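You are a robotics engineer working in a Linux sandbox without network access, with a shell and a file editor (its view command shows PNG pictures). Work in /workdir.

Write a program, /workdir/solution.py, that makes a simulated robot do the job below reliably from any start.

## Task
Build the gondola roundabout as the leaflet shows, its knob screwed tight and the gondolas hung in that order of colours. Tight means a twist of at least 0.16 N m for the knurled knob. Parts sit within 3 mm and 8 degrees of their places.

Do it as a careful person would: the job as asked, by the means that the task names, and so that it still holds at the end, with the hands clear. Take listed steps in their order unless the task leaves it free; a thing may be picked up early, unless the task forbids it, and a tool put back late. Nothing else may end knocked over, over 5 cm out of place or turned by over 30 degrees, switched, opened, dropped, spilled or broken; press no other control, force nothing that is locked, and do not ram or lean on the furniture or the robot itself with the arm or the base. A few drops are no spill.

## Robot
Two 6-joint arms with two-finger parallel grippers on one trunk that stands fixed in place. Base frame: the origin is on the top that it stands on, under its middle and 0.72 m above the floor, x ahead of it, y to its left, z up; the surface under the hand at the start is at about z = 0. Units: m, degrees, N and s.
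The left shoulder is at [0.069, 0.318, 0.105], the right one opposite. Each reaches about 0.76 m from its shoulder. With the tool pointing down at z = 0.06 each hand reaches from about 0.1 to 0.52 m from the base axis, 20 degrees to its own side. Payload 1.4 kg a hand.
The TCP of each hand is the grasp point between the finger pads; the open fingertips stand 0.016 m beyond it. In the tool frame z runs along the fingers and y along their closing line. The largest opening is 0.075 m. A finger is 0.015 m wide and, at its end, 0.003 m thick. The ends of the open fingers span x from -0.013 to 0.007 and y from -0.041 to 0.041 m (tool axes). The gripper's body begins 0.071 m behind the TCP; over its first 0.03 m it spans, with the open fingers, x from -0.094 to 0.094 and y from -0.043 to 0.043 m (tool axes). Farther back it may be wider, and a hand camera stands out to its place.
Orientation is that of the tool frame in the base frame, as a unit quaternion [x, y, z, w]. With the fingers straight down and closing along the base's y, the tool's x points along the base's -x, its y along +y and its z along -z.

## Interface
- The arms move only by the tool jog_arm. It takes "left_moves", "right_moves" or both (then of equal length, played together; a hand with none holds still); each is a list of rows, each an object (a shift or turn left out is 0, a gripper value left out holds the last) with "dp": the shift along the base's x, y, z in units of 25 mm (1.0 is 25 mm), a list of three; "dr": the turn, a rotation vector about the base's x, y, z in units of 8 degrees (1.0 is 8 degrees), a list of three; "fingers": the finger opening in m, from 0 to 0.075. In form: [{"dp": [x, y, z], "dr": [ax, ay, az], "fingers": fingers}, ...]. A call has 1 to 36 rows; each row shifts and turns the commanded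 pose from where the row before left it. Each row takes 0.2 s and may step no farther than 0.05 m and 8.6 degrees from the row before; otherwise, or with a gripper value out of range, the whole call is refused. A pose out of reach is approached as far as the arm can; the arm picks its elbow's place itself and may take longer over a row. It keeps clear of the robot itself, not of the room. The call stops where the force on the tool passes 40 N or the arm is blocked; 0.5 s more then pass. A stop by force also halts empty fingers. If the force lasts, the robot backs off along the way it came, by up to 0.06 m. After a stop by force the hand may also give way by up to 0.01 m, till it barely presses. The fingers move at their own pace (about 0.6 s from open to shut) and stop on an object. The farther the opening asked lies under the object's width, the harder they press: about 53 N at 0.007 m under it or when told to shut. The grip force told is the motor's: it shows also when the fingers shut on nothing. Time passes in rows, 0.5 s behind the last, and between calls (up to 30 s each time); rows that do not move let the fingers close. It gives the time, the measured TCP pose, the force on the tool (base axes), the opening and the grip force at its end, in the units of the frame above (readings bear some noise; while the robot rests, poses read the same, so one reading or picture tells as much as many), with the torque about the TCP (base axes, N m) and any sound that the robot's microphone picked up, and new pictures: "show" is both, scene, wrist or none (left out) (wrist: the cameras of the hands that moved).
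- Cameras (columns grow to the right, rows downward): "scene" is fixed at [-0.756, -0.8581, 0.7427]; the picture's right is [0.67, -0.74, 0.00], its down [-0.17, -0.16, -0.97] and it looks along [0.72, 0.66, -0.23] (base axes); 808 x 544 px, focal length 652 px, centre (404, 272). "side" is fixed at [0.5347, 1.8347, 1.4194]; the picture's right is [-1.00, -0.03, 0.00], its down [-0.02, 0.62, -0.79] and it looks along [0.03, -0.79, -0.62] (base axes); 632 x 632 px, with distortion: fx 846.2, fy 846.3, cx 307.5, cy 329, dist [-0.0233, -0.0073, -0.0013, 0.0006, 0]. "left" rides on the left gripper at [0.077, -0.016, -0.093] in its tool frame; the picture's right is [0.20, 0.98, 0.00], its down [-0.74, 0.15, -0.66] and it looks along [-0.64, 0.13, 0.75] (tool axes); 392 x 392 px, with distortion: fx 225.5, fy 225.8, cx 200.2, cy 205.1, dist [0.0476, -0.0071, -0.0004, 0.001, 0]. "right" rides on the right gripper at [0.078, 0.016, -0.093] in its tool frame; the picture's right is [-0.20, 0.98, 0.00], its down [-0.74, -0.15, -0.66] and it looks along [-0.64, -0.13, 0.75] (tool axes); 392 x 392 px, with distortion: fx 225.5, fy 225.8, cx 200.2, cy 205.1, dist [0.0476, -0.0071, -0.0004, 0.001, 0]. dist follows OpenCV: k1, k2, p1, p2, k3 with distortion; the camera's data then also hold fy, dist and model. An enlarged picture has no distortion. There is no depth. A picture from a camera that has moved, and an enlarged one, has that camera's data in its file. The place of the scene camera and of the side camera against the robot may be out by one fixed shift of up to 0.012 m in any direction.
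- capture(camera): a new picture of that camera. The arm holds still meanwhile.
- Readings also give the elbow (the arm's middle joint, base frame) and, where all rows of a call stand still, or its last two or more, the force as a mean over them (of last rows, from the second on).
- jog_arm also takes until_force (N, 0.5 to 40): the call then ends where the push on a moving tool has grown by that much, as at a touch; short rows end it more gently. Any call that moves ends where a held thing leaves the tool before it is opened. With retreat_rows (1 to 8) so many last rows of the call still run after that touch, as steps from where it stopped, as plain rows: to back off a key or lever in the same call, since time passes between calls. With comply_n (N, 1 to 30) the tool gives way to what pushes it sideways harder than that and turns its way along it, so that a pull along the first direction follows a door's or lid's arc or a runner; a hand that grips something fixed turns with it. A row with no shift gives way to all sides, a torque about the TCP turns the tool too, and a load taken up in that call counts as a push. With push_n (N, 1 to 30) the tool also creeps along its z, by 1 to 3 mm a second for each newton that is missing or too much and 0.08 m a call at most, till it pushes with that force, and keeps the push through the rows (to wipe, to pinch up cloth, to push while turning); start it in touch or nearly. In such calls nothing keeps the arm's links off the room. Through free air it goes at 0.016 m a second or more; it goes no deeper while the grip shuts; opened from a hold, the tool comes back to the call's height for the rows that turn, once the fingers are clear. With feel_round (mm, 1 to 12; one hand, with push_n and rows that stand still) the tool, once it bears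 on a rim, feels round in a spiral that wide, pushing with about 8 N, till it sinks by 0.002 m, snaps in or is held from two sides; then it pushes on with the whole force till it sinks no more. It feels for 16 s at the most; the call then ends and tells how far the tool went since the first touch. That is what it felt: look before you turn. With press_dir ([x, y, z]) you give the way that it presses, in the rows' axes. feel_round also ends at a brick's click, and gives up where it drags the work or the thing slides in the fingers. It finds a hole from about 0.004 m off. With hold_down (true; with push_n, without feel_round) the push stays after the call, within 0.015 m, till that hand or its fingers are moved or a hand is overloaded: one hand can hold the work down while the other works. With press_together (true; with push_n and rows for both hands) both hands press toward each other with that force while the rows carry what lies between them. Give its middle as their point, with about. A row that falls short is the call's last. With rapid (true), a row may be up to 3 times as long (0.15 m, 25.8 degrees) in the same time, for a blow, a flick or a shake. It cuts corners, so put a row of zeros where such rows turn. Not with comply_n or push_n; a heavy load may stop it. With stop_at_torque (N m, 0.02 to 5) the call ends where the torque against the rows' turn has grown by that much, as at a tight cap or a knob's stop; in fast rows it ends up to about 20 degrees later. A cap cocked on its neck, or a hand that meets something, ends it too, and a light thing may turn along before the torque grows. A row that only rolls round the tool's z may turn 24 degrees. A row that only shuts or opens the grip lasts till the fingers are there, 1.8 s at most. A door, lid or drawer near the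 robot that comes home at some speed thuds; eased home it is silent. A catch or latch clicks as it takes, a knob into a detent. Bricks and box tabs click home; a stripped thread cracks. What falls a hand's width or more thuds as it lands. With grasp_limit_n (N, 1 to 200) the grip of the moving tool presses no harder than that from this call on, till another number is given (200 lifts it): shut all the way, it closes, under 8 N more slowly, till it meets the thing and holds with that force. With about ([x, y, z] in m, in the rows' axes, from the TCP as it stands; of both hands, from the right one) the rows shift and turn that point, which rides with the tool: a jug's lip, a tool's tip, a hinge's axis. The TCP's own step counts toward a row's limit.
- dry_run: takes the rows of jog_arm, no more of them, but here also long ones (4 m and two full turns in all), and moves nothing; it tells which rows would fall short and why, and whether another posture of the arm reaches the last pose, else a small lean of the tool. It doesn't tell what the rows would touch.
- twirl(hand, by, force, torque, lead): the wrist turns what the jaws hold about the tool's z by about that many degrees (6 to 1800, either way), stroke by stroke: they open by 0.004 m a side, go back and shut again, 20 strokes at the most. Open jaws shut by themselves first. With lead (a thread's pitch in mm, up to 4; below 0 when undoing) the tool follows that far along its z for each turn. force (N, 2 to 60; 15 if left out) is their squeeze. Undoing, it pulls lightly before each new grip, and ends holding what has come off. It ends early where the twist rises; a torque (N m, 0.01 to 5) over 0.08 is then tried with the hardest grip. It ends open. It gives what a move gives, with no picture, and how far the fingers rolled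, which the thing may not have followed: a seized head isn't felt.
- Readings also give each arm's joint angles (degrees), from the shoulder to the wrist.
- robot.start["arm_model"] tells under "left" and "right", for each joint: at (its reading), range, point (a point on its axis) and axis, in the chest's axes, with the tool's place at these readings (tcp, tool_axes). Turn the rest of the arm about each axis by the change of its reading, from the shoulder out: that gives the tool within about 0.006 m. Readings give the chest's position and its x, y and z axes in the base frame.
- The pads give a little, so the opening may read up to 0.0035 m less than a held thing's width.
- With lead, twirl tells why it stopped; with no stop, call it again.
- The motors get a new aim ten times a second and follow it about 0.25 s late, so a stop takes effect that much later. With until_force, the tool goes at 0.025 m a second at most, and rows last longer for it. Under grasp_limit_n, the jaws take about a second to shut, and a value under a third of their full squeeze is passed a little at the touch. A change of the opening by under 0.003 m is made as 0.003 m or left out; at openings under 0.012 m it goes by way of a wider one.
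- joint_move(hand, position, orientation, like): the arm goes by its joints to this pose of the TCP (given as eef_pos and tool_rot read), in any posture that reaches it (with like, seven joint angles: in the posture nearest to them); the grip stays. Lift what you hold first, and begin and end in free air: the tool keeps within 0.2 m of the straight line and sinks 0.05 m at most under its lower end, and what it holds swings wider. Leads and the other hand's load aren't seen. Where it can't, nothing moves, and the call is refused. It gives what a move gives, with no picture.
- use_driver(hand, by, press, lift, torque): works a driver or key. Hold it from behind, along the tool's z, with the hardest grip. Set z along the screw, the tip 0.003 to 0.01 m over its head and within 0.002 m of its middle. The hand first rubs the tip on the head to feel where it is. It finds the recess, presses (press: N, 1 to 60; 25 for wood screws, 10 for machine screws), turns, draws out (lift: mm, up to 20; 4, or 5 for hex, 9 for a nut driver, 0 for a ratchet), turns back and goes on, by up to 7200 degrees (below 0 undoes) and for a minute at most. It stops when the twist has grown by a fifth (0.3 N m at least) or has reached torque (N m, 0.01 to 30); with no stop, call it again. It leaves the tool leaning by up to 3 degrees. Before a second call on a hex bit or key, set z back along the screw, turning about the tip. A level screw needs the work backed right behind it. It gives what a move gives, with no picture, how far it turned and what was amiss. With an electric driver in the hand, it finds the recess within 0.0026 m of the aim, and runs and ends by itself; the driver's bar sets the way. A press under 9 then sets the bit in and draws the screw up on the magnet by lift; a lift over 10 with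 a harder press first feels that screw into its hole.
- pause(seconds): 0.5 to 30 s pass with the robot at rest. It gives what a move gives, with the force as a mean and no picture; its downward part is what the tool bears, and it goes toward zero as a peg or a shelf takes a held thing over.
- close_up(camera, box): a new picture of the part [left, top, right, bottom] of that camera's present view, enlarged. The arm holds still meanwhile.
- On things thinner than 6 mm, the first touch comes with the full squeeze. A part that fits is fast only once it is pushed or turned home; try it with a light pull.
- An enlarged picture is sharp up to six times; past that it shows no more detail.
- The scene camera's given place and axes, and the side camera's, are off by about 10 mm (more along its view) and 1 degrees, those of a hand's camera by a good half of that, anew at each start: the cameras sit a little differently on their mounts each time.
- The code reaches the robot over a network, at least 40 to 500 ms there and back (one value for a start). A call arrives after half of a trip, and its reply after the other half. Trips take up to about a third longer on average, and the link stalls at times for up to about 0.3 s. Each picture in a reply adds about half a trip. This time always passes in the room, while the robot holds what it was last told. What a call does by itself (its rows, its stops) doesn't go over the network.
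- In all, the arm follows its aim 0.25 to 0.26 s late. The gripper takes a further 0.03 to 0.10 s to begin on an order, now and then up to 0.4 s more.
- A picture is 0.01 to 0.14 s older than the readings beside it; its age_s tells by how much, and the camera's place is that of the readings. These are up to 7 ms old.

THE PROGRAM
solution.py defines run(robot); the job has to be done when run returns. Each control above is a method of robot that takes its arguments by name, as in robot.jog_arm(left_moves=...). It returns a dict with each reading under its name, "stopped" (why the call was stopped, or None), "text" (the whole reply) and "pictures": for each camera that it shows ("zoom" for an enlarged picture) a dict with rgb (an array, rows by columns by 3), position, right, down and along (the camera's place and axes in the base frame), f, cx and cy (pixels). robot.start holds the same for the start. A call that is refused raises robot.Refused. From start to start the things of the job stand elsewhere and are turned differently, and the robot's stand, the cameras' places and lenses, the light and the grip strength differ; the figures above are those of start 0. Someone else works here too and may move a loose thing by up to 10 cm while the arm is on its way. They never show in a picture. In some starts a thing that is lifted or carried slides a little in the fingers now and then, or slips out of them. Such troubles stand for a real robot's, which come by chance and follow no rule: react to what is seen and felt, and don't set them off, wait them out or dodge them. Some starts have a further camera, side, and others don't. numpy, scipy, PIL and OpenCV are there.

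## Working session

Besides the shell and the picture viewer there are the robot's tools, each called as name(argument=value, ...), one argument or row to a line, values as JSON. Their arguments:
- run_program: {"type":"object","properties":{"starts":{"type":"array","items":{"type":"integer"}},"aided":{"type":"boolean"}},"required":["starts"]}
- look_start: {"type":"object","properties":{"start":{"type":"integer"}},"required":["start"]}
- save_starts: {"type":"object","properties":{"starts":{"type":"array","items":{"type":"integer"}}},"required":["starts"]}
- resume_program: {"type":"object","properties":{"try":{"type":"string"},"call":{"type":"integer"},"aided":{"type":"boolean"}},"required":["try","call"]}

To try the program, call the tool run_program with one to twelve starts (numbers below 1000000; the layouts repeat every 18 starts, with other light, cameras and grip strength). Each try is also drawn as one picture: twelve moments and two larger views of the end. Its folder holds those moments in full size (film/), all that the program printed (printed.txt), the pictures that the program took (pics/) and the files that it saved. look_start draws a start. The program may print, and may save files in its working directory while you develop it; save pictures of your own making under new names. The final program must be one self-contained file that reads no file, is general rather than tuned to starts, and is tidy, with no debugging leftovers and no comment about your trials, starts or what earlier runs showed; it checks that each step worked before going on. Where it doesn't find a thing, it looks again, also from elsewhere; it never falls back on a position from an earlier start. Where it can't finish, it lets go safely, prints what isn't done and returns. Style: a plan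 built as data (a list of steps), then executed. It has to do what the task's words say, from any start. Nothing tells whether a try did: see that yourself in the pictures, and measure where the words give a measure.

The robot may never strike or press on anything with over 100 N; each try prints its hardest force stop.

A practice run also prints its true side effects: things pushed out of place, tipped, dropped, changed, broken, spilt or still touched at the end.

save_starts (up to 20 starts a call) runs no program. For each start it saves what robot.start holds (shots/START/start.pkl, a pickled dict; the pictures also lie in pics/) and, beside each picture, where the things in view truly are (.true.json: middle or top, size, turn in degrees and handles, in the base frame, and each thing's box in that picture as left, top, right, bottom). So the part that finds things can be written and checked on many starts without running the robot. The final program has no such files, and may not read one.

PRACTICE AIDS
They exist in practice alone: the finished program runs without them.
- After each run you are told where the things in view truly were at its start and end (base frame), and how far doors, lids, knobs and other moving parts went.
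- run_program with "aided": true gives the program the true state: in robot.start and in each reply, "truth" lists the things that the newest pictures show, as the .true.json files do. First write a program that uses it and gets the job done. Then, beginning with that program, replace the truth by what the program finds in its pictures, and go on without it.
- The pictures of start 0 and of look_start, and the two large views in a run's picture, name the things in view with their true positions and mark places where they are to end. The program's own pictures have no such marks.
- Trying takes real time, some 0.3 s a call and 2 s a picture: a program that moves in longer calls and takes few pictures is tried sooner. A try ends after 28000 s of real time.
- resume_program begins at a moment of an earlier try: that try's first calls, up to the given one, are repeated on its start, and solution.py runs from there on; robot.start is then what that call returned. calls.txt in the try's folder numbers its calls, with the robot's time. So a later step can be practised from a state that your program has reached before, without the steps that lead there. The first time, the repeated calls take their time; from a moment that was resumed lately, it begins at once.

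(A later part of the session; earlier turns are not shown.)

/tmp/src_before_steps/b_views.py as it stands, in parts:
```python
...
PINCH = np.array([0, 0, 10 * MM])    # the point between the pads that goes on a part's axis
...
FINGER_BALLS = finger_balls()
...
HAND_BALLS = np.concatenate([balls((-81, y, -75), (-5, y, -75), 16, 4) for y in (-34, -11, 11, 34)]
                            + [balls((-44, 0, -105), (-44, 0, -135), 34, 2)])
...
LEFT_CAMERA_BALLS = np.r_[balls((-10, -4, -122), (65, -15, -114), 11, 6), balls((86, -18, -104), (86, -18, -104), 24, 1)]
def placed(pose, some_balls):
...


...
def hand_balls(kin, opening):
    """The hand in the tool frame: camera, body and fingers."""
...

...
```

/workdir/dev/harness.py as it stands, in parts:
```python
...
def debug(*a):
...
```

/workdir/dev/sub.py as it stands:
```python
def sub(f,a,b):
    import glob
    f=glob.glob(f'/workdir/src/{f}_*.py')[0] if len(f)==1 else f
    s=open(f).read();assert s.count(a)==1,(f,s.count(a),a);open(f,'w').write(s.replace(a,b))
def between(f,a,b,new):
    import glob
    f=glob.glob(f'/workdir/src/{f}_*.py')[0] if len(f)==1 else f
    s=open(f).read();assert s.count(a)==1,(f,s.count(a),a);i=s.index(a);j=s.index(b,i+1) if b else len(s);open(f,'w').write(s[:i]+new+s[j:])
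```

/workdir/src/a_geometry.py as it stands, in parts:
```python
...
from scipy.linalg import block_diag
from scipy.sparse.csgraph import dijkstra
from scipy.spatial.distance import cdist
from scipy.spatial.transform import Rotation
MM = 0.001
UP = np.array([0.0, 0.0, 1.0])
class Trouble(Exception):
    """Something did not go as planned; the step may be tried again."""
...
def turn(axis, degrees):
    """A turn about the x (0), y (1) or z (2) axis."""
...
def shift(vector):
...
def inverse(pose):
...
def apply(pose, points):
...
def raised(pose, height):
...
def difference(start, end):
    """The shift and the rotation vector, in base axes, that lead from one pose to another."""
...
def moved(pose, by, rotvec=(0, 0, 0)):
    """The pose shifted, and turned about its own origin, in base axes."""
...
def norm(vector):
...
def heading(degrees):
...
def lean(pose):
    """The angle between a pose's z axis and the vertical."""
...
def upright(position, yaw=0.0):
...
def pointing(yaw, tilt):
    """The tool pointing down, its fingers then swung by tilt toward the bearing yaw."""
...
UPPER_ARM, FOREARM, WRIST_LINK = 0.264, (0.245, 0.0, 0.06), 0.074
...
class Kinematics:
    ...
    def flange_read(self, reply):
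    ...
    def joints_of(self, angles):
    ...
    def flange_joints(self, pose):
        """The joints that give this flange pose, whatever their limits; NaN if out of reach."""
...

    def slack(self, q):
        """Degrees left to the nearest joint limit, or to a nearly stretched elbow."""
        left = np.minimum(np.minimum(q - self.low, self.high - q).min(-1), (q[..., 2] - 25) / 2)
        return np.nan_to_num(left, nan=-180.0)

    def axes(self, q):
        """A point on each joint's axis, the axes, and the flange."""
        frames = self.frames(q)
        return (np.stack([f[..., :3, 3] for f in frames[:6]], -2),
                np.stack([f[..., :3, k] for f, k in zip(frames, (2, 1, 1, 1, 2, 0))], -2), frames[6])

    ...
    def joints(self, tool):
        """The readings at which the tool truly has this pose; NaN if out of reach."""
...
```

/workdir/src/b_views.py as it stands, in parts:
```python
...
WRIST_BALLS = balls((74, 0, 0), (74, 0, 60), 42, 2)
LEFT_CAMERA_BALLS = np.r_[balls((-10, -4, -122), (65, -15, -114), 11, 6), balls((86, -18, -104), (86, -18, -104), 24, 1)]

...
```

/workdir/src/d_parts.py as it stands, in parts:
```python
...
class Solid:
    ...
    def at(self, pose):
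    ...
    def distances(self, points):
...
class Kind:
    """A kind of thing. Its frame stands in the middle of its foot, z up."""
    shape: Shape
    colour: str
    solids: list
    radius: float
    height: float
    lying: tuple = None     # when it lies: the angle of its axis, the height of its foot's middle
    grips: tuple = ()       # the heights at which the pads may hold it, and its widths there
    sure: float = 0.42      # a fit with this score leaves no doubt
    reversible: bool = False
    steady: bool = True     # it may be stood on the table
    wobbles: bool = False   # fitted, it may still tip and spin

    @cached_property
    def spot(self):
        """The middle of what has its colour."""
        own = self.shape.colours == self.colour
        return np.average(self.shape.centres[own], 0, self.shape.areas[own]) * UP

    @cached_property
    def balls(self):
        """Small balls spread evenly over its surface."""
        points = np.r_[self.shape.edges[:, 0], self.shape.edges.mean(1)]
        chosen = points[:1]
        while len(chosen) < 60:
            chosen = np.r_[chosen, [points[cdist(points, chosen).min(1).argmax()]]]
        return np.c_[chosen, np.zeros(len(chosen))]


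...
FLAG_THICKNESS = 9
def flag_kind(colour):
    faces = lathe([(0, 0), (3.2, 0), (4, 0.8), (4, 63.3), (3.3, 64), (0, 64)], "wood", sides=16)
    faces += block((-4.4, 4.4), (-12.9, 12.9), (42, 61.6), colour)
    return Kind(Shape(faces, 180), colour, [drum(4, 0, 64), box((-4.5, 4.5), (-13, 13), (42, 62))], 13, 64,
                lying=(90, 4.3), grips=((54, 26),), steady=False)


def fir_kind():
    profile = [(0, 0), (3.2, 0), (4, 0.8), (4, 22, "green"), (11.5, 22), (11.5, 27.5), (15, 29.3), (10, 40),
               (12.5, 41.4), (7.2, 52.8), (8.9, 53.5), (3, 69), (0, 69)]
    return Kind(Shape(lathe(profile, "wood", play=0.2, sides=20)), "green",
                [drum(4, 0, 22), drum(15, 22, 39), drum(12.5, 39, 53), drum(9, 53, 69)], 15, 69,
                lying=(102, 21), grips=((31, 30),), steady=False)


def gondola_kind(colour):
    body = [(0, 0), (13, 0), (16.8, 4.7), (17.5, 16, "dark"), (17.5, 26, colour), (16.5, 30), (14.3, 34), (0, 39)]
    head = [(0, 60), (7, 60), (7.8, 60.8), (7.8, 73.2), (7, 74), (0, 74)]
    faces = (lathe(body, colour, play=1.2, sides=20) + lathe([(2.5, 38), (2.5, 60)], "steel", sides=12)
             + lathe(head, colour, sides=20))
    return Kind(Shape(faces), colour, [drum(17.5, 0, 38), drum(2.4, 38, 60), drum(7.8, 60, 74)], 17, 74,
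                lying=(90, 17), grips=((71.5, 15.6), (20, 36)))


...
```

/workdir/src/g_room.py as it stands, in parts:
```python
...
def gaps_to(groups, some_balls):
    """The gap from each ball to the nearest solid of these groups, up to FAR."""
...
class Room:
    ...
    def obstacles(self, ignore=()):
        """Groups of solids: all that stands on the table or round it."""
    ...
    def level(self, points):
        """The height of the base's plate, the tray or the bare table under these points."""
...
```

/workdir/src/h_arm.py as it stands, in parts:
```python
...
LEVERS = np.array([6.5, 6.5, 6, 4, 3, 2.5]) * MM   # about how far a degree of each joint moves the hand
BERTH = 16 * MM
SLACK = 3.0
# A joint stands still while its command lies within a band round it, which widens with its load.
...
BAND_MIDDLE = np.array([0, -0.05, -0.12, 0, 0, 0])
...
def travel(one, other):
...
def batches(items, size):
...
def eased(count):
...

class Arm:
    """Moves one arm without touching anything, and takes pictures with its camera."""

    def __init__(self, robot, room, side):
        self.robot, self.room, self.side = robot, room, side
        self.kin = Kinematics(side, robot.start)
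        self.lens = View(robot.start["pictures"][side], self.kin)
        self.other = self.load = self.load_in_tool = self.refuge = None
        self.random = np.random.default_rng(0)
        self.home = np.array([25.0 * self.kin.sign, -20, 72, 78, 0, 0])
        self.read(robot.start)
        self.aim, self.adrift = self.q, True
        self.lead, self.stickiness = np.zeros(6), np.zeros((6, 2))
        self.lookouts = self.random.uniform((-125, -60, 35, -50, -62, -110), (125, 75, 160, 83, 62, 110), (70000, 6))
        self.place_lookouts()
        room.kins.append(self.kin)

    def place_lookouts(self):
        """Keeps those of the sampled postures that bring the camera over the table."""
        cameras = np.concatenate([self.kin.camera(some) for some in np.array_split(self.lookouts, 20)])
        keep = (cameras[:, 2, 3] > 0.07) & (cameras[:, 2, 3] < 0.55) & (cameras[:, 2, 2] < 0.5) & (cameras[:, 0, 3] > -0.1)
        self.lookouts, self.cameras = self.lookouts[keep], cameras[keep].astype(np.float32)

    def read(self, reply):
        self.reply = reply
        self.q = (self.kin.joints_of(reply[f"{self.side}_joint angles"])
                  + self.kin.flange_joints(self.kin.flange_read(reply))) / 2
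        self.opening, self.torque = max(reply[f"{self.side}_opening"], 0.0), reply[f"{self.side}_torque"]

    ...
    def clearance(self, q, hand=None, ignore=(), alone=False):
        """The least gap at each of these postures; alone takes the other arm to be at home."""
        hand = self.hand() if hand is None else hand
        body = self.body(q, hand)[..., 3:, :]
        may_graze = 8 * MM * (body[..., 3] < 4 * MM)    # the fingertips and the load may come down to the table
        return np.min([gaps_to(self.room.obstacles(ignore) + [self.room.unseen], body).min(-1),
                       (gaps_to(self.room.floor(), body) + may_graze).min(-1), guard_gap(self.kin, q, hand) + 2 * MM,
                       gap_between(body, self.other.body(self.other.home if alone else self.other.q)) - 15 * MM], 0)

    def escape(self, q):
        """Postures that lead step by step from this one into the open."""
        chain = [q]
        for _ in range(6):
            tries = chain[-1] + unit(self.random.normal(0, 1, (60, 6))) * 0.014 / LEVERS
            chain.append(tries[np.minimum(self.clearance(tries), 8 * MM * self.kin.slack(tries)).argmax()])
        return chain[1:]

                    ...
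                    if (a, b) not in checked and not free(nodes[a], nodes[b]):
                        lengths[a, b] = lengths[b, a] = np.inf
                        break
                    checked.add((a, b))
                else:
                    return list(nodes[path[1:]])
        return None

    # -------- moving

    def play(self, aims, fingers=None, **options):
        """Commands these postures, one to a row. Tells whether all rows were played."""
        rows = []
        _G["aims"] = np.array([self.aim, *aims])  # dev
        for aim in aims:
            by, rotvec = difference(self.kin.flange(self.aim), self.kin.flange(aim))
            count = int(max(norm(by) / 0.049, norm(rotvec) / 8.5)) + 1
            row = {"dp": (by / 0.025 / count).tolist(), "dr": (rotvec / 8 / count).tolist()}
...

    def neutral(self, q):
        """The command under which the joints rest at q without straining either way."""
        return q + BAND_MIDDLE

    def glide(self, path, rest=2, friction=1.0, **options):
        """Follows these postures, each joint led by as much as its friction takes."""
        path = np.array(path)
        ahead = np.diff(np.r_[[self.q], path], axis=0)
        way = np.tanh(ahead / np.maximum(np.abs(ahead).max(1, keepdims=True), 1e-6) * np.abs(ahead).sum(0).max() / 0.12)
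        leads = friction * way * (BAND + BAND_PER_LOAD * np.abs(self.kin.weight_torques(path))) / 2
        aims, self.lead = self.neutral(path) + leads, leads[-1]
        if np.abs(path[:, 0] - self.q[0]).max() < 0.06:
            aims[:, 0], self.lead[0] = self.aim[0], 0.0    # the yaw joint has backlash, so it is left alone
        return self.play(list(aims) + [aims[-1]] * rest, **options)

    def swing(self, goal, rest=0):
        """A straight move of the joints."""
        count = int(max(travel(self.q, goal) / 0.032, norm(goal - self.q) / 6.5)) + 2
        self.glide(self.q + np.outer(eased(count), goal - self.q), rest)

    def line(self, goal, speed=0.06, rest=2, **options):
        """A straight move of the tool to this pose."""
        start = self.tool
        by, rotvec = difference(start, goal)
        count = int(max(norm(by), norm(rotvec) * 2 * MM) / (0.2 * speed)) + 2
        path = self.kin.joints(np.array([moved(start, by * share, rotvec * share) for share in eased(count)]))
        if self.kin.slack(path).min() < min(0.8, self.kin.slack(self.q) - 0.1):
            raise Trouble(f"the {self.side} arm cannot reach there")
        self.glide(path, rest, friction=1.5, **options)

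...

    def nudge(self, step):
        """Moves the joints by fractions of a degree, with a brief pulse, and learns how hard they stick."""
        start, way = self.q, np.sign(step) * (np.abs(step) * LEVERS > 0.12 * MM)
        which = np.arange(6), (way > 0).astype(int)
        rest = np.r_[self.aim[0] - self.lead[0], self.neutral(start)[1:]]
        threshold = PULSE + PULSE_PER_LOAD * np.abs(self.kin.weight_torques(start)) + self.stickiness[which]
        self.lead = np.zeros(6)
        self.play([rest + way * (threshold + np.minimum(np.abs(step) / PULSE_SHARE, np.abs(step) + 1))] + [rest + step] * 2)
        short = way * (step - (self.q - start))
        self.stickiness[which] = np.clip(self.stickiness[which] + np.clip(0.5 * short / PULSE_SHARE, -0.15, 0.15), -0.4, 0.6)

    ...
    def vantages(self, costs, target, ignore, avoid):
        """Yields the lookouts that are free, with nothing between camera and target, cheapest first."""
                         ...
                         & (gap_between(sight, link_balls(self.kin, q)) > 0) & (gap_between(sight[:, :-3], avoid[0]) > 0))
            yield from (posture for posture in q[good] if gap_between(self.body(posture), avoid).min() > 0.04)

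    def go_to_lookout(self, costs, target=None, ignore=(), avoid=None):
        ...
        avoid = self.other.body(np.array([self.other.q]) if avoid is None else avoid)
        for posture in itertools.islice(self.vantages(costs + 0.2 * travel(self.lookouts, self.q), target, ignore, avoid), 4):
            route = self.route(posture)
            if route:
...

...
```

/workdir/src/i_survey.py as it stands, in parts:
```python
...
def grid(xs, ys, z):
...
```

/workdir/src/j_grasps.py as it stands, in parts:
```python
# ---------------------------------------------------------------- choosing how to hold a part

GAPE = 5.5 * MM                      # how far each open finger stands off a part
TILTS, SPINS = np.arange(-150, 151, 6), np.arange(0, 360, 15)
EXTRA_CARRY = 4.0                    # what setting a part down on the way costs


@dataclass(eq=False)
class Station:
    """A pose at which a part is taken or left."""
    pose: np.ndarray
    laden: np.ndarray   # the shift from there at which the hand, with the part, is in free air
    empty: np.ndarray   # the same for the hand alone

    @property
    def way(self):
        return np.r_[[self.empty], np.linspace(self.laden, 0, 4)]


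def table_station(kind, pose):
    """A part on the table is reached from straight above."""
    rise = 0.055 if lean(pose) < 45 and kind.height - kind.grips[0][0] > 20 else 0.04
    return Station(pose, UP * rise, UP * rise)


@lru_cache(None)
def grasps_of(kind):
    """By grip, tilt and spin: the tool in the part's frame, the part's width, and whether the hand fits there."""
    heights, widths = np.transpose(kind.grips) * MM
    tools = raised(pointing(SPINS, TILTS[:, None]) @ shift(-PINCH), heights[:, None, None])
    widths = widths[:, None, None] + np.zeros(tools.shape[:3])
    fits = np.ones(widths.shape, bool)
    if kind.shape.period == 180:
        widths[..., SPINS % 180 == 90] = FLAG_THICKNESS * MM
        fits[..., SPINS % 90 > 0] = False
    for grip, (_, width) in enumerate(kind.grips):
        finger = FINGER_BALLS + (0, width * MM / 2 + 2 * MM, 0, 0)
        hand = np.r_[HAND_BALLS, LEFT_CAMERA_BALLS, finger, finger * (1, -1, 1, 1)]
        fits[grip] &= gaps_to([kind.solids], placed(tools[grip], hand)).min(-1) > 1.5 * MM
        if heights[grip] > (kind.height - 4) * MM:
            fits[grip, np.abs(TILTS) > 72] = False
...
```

```bash
cd /workdir && cat dev/t33.py; cat dev/x15.py
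```

```text
from t22 import *
def fix(B,s):
    r=B.room;F_=load(f'/workdir/dev/found{s%18}.pkl').room
    if not hasattr(r,'leaflet'): r.leaflet=r.things['leaflet']=Thing('leaflet',KINDS['leaflet'],r.tray.pose@inverse(F_.tray.pose)@F_.leaflet.pose)
    for a in B.arms: a.shunned=[]
    return B
def what(arm,q):
    room=arm.room;hand=arm.hand();b=arm.body(q)[3:]
    G={t.name:gaps_to([t.solids],b) for t in room.standing()};G.update({'fix%d'%(i-7):gaps_to([[s]],b) for i,s in enumerate(room.fixtures)});G['floor']=gaps_to(room.floor(),b)+8*MM*(b[...,3]<4*MM)
    G['guard']=np.array([guard_gap(arm.kin,q,hand)]);G['other']=np.array([gap_between(b,arm.other.body(arm.other.q))-.025])
    return [(k,round(G[k].min()/MM),int(G[k].argmin()-11)) for k in sorted(G,key=lambda k:G[k].min())[:2]]
def cases():
  for run,k,name in (('036_start28','k1053','blue gondola'),('035_start13','k0717','blue gondola'),*[('036_start19',k,n) for k,n in zip(sys.argv[1:],('knob','red gondola'))]):
    B=fix(load(f'../runs/{run}/{k}_step.pkl'),int(run[9:]));room=B.room;arm=[a for a in B.arms if a.load] or None
    if not arm: print(run,k,'no load',[a.q.round() for a in B.arms],[what(a,a.q) for a in B.arms]);continue
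    arm=arm[0];station=goals(room)[name][1]
    if arm.side=='right': station=table_station(arm.load.kind,upright(next(Chooser(room,B.arms,arm.load).free_spots(1))))
    tools=station.pose@turn(2,np.arange(0,360,5))@inverse(arm.load_in_tool);costs=strain(arm,tools,station.way,hand_balls(arm.kin,arm.opening+.011),[])
    arm.other.q=arm.other.home
    yield run,arm,arm.kin.joints(shift(station.laden)@tools[costs.argmin()])
if __name__=='__main__':
  for run,arm,goal in cases():
    print(run,arm.q.round(),goal.round(),what(arm,arm.q),what(arm,goal))
    q=np.linspace(arm.q,goal,24);t=time.time();print((arm.clearance(q)/MM).round(0),time.time()-t)
    for p in (arm.q,goal): print('  esc',(arm.clearance(np.array(arm.escape(p)))/MM).round())
    t=time.time();r=arm.route(goal);print(r and len(r),time.time()-t)
def run(robot):
    _G['lay']=13;S=resume_found(robot);_G['robot'].n=94
    b=Builder.__new__(Builder);b.room=S.room;b.arms=S.arms;b.surveyor=S
    for a in b.arms:a.refuge=None
    try:
        for step in PLAN: b.carry_out(step)
        b.clear_hands()
    except Exception: debug(_tb.format_exc())
    keep('end',b)
ATTEMPTS=2
```

```bash
cd /workdir/dev && cat > e1.py <<'EOF'
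from sub import *
sub('a','''from scipy.sparse.csgraph import dijkstra
''','')
between('a','''    def slack(self, q):''','''    def axes(self, q):''','''    def slack(self, q):
        """Degrees left to the nearest joint limit, to a stretched elbow, or to the wrist standing over the yaw axis."""
        shoulder, fore, pitch = np.radians(np.moveaxis(np.cumsum(q[..., 1:4], -1) - (0, 90, 90), -1, 0))
        out = 0.02 + UPPER_ARM * np.sin(shoulder) + FOREARM[0] * np.cos(fore) + FOREARM[2] * np.sin(fore) + WRIST_LINK * np.cos(pitch)
        left = np.min([np.minimum(q - self.low, self.high - q).min(-1), (q[..., 2] - 25) / 2, (out - 0.03) / (4 * MM)], 0)
        return np.nan_to_num(left, nan=-180.0)

''')
sub('b','(86, -18, -104), 24, 1)]','(86, -18, -104), 20, 1)]')
sub('h','''BERTH = 16 * MM
''','''BERTH = 16 * MM                                    # kept round the arm in free air
''')
sub('h','''        self.other = self.load = self.load_in_tool = self.refuge = None
''','''        self.other = self.load = self.load_in_tool = None
        self.way_in = []     # poses by which the tool came in between things
        self.shunned = []    # postures in which something went wrong
''')
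sub('h','''        self.lookouts, self.cameras = self.lookouts[keep]''','''        keep &= self.kin.slack(self.lookouts) > SLACK
        self.lookouts, self.cameras = self.lookouts[keep]''')
sub('h','''        self.q = (self.kin.joints_of(reply[f"{self.side}_joint angles"])
                  + self.kin.flange_joints(self.kin.flange_read(reply))) / 2
''','''        told, solved = self.kin.joints_of(reply[f"{self.side}_joint angles"]), self.kin.flange_joints(self.kin.flange_read(reply))
        self.q = (told + solved) / 2 if norm(told - solved) < 2 else told
''')
sub('h','''self.other.q)) - 15 * MM], 0)''','''self.other.q)) - 25 * MM], 0)''')
between('h','''    def escape(self, q):''','''    # -------- moving
''','''    def aversion(self, q):
        """Up to 1 for each shunned posture that these postures are like."""
        return sum((np.exp(-(travel(q, shunned) / 0.1) ** 2) for shunned in self.shunned), np.zeros(q.shape[:-1]))

    def route(self, goal):
        """Postures that lead to the goal by straight joint moves; None if there is no way."""
        for berth, tries in ((1.6 * BERTH, 30), (BERTH, 120), (0.6 * BERTH, 200)):
            search = RouteSearch(self, goal, berth)
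            route = search.connect(tries)
            if route:
                return search.straighten(route)[1:]
        return None

''')
sub('h','''class Arm:
''','''class RouteSearch:
    """Grows trees of free straight joint moves from both ends of a way, until they meet."""

    def __init__(self, arm, goal, berth):
        self.arm, self.ends, self.berth = arm, np.array([arm.q, goal]), berth
        self.end_gaps = arm.clearance(self.ends) - 1.5 * MM
        self.slack = min(SLACK, arm.kin.slack(self.ends).min() - 0.5)

    def march(self, start, target):
        """The target if the move there is free, else the posture up to which it is."""
        q = np.linspace(start, target, int(travel(start, target) / (0.6 * self.berth)) + 3)
        needed = np.minimum((self.end_gaps + 0.15 * travel(q[:, None], self.ends)).min(1), self.berth)
        free = (self.arm.clearance(q) >= needed) & (self.arm.kin.slack(q) >= self.slack)
        return target if free.all() else q[max(free.argmin() - 2, 0)]

    def grow(self, tree, target):
        """Lengthens the nearest branch, a list of postures, toward the target."""
        branch = min(tree, key=lambda postures: travel(postures[-1], target))
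        tree.append(branch + [self.march(branch[-1], target)])
        return tree[-1]

    def connect(self, tries):
        arm, (start, goal), trees = self.arm, self.ends, [[[end]] for end in self.ends]
        target = goal
        for number in range(tries):
            one = self.grow(trees[number % 2], target)
            other = self.grow(trees[1 - number % 2], one[-1])
            if other[-1] is one[-1]:
                return (one + other[-2::-1])[::1 - 2 * (number % 2)]
            target = start + np.clip(arm.random.uniform(-0.3, 1.3), 0, 1) * (goal - start)
            upward = (arm.home - target) * (0, 1, 1, 0.5, 0.5, 0.3)
            target += arm.random.uniform(0.2, 1) * (upward + arm.random.normal(0, min(10 + number / 2, 35), 6))
            target[4] = np.clip(target[4], -70, 70)
        return None

    def straighten(self, route):
        """Cuts the corners of a route as far as that is free."""
        for _ in range(2):
            rest = [q for a, b in zip(route, route[1:]) for q in np.linspace(a, b, int(travel(a, b) / 0.1) + 2)[1:]]
            route = route[:1]
            while rest:
                reached = next((k for k in range(len(rest) - 1, 0, -1) if self.march(route[0], rest[k]) is rest[k]), 0)
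                route, rest = [rest[reached]] + route, rest[reached + 1:]
        return route


class Arm:
''')
sub('h','''    def neutral(self, q):
        """The command under which the joints rest at q without straining either way."""
        return q + BAND_MIDDLE

''','''    def relax(self):
        """Commands the joints to where they are, so that the hand stops pressing."""
        self.lead = np.zeros(6)
        self.play([self.q + BAND_MIDDLE] * 2)

''')
sub('h','self.neutral(path) + leads','path + BAND_MIDDLE + leads')
sub('h','self.neutral(start)[1:]','(start + BAND_MIDDLE)[1:]')
sub('h','''travel(self.q, goal) / 0.032,''','''travel(self.q, goal) / (0.022 if self.load else 0.032),''')
between('h','''    def line(self, goal''','''    def nudge(''','''    def line(self, goal, speed=0.06, rest=2, partly=False):
        """A straight move of the tool to this pose; partly, it may end where the arm's reach does."""
        start = self.tool
        by, rotvec = difference(start, goal)
        count = int(max(norm(by), norm(rotvec) * 2 * MM) / (0.2 * speed)) + 2
        path = self.kin.joints(np.array([moved(start, by * share, rotvec * share) for share in eased(count)]))
        able = np.cumprod(self.kin.slack(path) >= min(0.8, self.kin.slack(self.q) - 0.1), dtype=bool)
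        if not (able.all() or partly):
            raise Trouble(f"the {self.side} arm cannot reach there")
        if able.any():
            self.glide(path[able], rest, friction=1.5)

    def back_out(self):
        """Withdraws the tool from between things, the way it came."""
        while self.way_in:
            pose = self.way_in.pop()
            self.line(pose, 0.025 if self.way_in else 0.045, rest=0, partly=True)

''')
sub('h','''avoid).min() > 0.04)''','''avoid).min() > 0.05)''')
sub('h','''        for posture in itertools.islice(self.vantages(costs + 0.2 * travel(self.lookouts, self.q), target, ignore, avoid), 4):''',
'''        costs = costs + 0.2 * travel(self.lookouts, self.q) + self.aversion(self.lookouts)
        for posture in itertools.islice(self.vantages(costs, target, ignore, avoid), 4):''')
EOF
python e1.py; grep -n "dijkstra\|refuge" ../src/*.py | cut -c1-150; cat lib.py | head -30
```

```text
../src/k_handling.py:33:    part.pose, arm.refuge = sight(arm, part), arm.tool
../src/k_handling.py:46:    arm.refuge = shift(station.laden) @ arm.tool
../src/k_handling.py:58:    arm.refuge = shift(station.laden) @ tools[costs.argmin()]
../src/k_handling.py:62:def let_go(arm, pose, refuge, on=None):
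../src/k_handling.py:63:    """Leaves the held part, which comes to rest in this pose, and withdraws the tool to refuge."""
../src/k_handling.py:66:    arm.load, arm.refuge = None, refuge
../src/l_steps.py:38:            arm.line(arm.refuge)
../src/l_steps.py:125:        arm.refuge = arm.tool
../src/l_steps.py:183:            arm.line(arm.refuge)
import glob,pickle,sys,os,json,time
os.environ.setdefault('OPENBLAS_NUM_THREADS','1')
sys.path.insert(0,'/workdir/dev')
for _f in sorted(glob.glob('/workdir/src/*.py')): exec(compile(open(_f).read(),_f,'exec'),globals())
for _f in ('keys','harness'): exec(compile(open(f'/workdir/dev/{_f}.py').read(),f'/workdir/dev/{_f}.py','exec'),globals())
from mont import mont
def load_survey(run):
    s=int(run.split('start')[-1]); st=pickle.load(open(f'/workdir/shots/{s}/start.pkl','rb'))
    kins={h:Kinematics(h,st) for h in ('left','right')}
    D=[pickle.load(open(f,'rb')) for f in sorted(glob.glob(run+'/c[lr]*.pkl'))]
    for h,k in kins.items():
        Ms=[inverse(pose_of(d[h+'_eef_pos'],Rotation.from_quat(d[h+'_tool_rot']).as_rotvec(degrees=True)))@camera_pose(d['pic']) for d in D if d['cam']==h]
        k.told_mount=moved(k.told_mount,*np.median([difference(k.told_mount,m) for m in Ms],0));k.set_calibration(np.zeros(20));k.camera_in_tool=k.told_mount
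    V=[View(d['pic'],kins[d['cam']],d[d['cam']+'_opening']) for d in D]
    for v in V: v.hide_own_gripper(.012)
    T={}
    for d in D:
        for t in d['truth'] or []: T[(t['name'],tuple(np.round(t['centre'],2)))]=t
    return kins,V,list(T.values())
def draw(v,items,S=2,n=500):
    im=cv2.resize(v.rgb,None,fx=S,fy=S,interpolation=cv2.INTER_CUBIC)
    for sh,pose in items:
        m=edge_marks(v,sh,pose,n)
        for p in m[1][v.shows(m[1])&(v.depth(apply(pose,m[0]))>.02)]:
            u,w=((p+.5)*S-.5).round().astype(int);im[w,u]=(0,255,255)
    return im
def basecal(s):
    kins,V,T=load_survey(f'/workdir/runs/008_start{s}')
    pose,found=locate_base(V,.009);base=Thing('base',KINDS['base'],pose)
    calibrate(list(kins.values()),[(base,e) for e in found],4)
```

```bash
cd /workdir/dev && cat > e2.py <<'EOF'
from sub import *
sub('d','grips=((31, 30),), steady=False)','grips=((31, 30), (43, 25), (11, 8)), steady=False, play=10)')
sub('d','grips=((54, 26),), steady=False)','grips=((54, 26), (20, 8)), steady=False, play=10)')
sub('d','grips=((71.5, 15.6), (20, 36)))','grips=((71.5, 15.6), (20, 36), (66, 15.6)), play=6)')
sub('d','''    wobbles: bool = False   # fitted, it may still tip and spin
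''','''    wobbles: bool = False   # fitted, it may still tip and spin
    play: float = 0         # badly fitted, it may lean by this much
''')
open('/workdir/src/j_grasps.py','w').write('''# ---------------------------------------------------------------- choosing how to hold a part

GAPES = np.array([5.5, 4.2, 3]) * MM   # how far each open finger may stand off a part
TILTS, SPINS = np.arange(-150, 151, 6), np.arange(0, 360, 15)
EXTRA_CARRY = 4.0                      # what setting a part down on the way costs


@dataclass(eq=False)
class Station:
    """A pose at which a part is taken or left."""
    pose: np.ndarray
    laden: np.ndarray   # the shift from there at which the hand, with the part, is in free air
    empty: np.ndarray   # the same for the hand alone

    @property
    def way(self):
        return np.r_[[self.empty], np.linspace(self.laden, 0, 4)]

    def way_in(self, tool):
        """The laden tool comes in level, if at all, and then goes down to this pose."""
        return [shift(self.laden) @ tool] + [raised(tool, self.laden[2])] * bool(self.laden[:2].any())


def table_station(kind, pose):
    """A part on the table is reached from straight above."""
    rise = 0.055 if lean(pose) < 45 and kind.height - kind.grips[0][0] > 20 else 0.04
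    return Station(pose, UP * rise, UP * rise)


@lru_cache(None)
def grasps_of(kind):
    """By grip, tilt and spin: the tool in the part's frame, the part's width, and whether the hand fits there."""
    heights, widths = np.transpose(kind.grips) * MM
    tools = raised(pointing(SPINS, TILTS[:, None]) @ shift(-PINCH), heights[:, None, None])
    widths = widths[:, None, None] + np.zeros(tools.shape[:3])
    fits = np.ones(widths.shape, bool)
    if kind.shape.period == 180:    # a flag is held by the faces or by the edges of its cloth
        widths[0][:, SPINS % 180 == 90] = FLAG_THICKNESS * MM
        fits[..., SPINS % 90 > 0] = False
    if kind.shape.period == 60:     # the camera is to look down between the wheel's spokes
        fits[..., SPINS % 60 != 30] = False
    for grip, (_, width) in enumerate(kind.grips):
        finger = FINGER_BALLS + (0, width * MM / 2 + 2 * MM, 0, 0)
        hand = np.r_[HAND_BALLS, LEFT_CAMERA_BALLS, finger, finger * (1, -1, 1, 1)]
        fits[grip] &= gaps_to([kind.solids], placed(tools[grip], hand)).min(-1) > 1.5 * MM
        if heights[grip] > (kind.height - 4) * MM:
            fits[grip, np.abs(TILTS) > 72] = False
    return tools, widths, fits


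def strain(arm, tools, way, width, ignore):
    """How awkward it is to bring the tool to each of these poses by this way; infinite if it cannot be done."""
    q, hand = arm.kin.joints(shift(way)[:, None] @ tools), hand_balls(arm.kin, width + 2 * GAPES[-1])
    slack, costs = arm.kin.slack(q).min(0), np.full(len(tools), np.inf)
    for batch in batches(np.flatnonzero((slack > 2) & (np.abs(q[..., 4]).max(0) < 76)), 200):
        batch = batch[arm.clearance(q[-1, batch], hand, ignore, alone=True) > 2 * MM]
        for some in batches(batch, 60):
            gap = arm.clearance(q[:, some], hand, ignore, alone=True).min(0).clip(MM)
            costs[some] = np.where(gap > 2 * MM, 8 * MM / gap + (9 * MM / gap) ** 2, np.inf)
    return costs + np.nan_to_num(5 / slack.clip(1) + (q[-1, :, 4] / 55) ** 2 + (q[-1, :, 5] / 150) ** 2
                                 + 5 * arm.aversion(q).max(0))


def opening_for(arm, tool, width, ignore):
    """How wide to open round a part here, so that the fingers clear both the part and what stands round it."""
    q = arm.kin.joints(raised(tool, np.array([0, 0.01, 0.02])))
    gaps = [arm.clearance(np.where(np.isnan(q), arm.q, q), hand_balls(arm.kin, width + 2 * gape), ignore).min() for gape in GAPES]
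    return width + 2 * GAPES[np.argmax(np.minimum(gaps, GAPES) + 0.5 * GAPES)]


@dataclass
class Carry:
    """An arm takes a part at one station and brings it to another."""
    part: Thing
    arm: Arm
    tool_in_part: np.ndarray
    width: float
    start: Station
    end: Station
    cost: float


class Chooser:
    """Plans how a part gets to its goal: at once, or set down and taken anew on the way."""

    def __init__(self, room, arms, part, ignore=()):
        self.room, self.arms, self.part, self.kind, self.ignore = room, arms, part, part.kind, [part, *ignore]
        self.tools, self.widths, self.fits = grasps_of(part.kind)

    def costs(self, station):
        """By arm, grip, tilt and spin: how awkward that grasp is at this station."""
        tools = station.pose @ self.tools
        slant = np.abs(tools[..., 2, 1])    # of the line between the pads
        costs = np.full((len(self.arms),) + self.widths.shape, np.inf)
        for own, arm in zip(costs, self.arms):
            for width in np.unique(self.widths):
                some = self.fits & (slant < 0.45) & (self.widths == width) & self.passable(station)
                own[some] = strain(arm, tools[some], station.way, width, self.ignore)
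        costs[:, 1:] += 0.7
        return costs + 10 * slant ** 2

    def passable(self, station):
        """Which grasps the open hand can come down to without touching the part."""
        ups = apply(inverse(station.pose), station.pose[:3, 3] + np.linspace(station.empty, 0, 4)[:3])
        return passable_grasps(self.kind, tuple(map(tuple, ups.round(3))))

    def with_symmetry(self, costs):
        """A part may be left in any pose that looks the same, so each grasp costs as little as the best of its like."""
        like = (SPINS[:, None] - SPINS) % (self.kind.shape.period or 1) == 0
        return np.where(like, costs[..., None, :], np.inf).min(-1)

    def free_spots(self, count):
        """Level, roomy places for setting the part down, near the middle of the table first."""
        radius, round_about = max(self.kind.shape.reach, 0.03), heading(np.arange(0, 360, 30))
        places = grid(np.arange(0.16, 0.45, 0.01), np.arange(-0.35, 0.6, 0.01), 0.0)
        under, beside = (self.room.level(places[:, None] + round_about * r) for r in (min(radius + 0.012, 0.055), radius + 0.012))
        places[:, 2] = under.min(1)
        space = np.min([solid.distances(places + UP * 0.015) for group in self.room.obstacles([self.part]) for solid in group], 0)
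        worth = np.minimum(space - radius, 0.05) - 0.15 * norm(places - (0.26, 0.02, 0)) + places[:, 2]
        worth[(np.maximum(under, beside).max(1) > places[:, 2]) | (space < 0.92 * radius + 0.006)] = -np.inf
        for _ in range(count):
            if np.isfinite(worth.max()):
                spot = places[worth.argmax()]
                worth[norm(places - spot) < 0.09] = -np.inf
                yield spot

    def relays(self, spot):
        """The stations at which the part could rest on this spot."""
        kind, poses = self.kind, []
        if kind.steady:
            poses += list(upright(spot, np.arange(0, kind.shape.period or 1, 15)))
        if kind.lying and (self.part.pose is None or lean(self.part.pose) > 45 or not kind.steady):
            lying = raised(turn(2, np.arange(0, 360, 30)) @ turn(1, kind.lying[0]), kind.lying[1] * MM)
            poses += list(shift(spot - apply(lying, kind.shape.middle) * (1, 1, 0)) @ lying)
        return [table_station(kind, pose) for pose in poses
                if gaps_to(self.room.obstacles([self.part]), placed(pose, kind.balls)).min() > 6 * MM]

    def final_costs(self, goal):
        """The costs at the goal, where a part is held by its upper end and the nearer arm is the steadier one."""
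        costs, reaches = self.costs(goal), np.array([norm(goal.pose[:3, 3] - arm.kin.foot) for arm in self.arms])
        costs[:, [height < 0.4 * self.kind.height for height, _ in self.kind.grips]] = np.inf
        return costs + 40 * (reaches - reaches.min())[:, None, None, None]

    def best(self, start, plans):
        """The cheapest carry; plans holds the costs of all grasps for each station that it may end at."""
        end = min(plans, key=lambda station: plans[station].min())
        number, *grasp = np.unravel_index(plans[end].argmin(), plans[end].shape)
        debug("carry", self.part.name, self.arms[number].side, "grip", grasp[0], "tilt", TILTS[grasp[1]], "cost", plans[end].min(), self.costs(start)[(number, *grasp)], (end.pose[:3, 3], end.pose[:3, 2]))  # dev
        return Carry(self.part, self.arms[number], self.tools[tuple(grasp)], self.widths[tuple(grasp)], start, end, plans[end].min())

    def first_carry(self, goal):
        """The first carry of the best plan. A part that sits badly in its place is taken out the way it came in."""
        start = replace(goal, pose=self.part.pose) if self.part.on else table_station(self.kind, self.part.pose)
        first, last = self.costs(start), self.with_symmetry(self.final_costs(goal))
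        plans, takes = {goal: first + last}, {}
        for tried, spot in enumerate(self.free_spots(6)):
            enough = first.min() + last.min() + EXTRA_CARRY * (1.5 + 1.5 * tried)
            if min(total.min() for total in plans.values()) <= enough:
                break
            takes.update({relay: self.costs(relay) for relay in self.relays(spot)})
            leaves = {relay: self.with_symmetry(costs) + EXTRA_CARRY for relay, costs in takes.items()}
            onward = np.min([last] + [leaves[relay] + (takes[relay] + last).min() for relay in takes], 0)
            plans.update({relay: first + leaves[relay] + (takes[relay] + onward).min() for relay in takes})
        return self.best(start, plans)

    def carry_aside(self):
        start = table_station(self.kind, self.part.pose)
        first, relays = self.costs(start), [relay for spot in self.free_spots(2) for relay in self.relays(spot)]
        return self.best(start, {start: first + np.inf, **{relay: first + self.with_symmetry(self.costs(relay)) for relay in relays}})


def next_carry(room, arms, part, goal):
    """What to carry next so as to bring a part to its goal: the part, or a loose neighbour that is in the way."""
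    carry = Chooser(room, arms, part).first_carry(goal)
    loose = [other for other in room.parts if other is not part and other.pose is not None and not other.on]
    near = sorted((other for other in loose if norm(other.middle - part.middle) < 0.14), key=lambda other: norm(other.middle - part.middle))
    if near and carry.cost > 6 * EXTRA_CARRY:
        relieved = Chooser(room, arms, part, near).first_carry(goal).cost
        asides = (Chooser(room, arms, other).carry_aside() for other in near if relieved + 2 * EXTRA_CARRY < carry.cost)
        carry = next((aside for aside in asides if aside.cost + EXTRA_CARRY + relieved < carry.cost), carry)
    if np.isinf(carry.cost):
        raise Trouble(f"no way to hold the {part.name} was found")
    return carry


''')
EOF
python e2.py; echo
```

```text
(no output)
```

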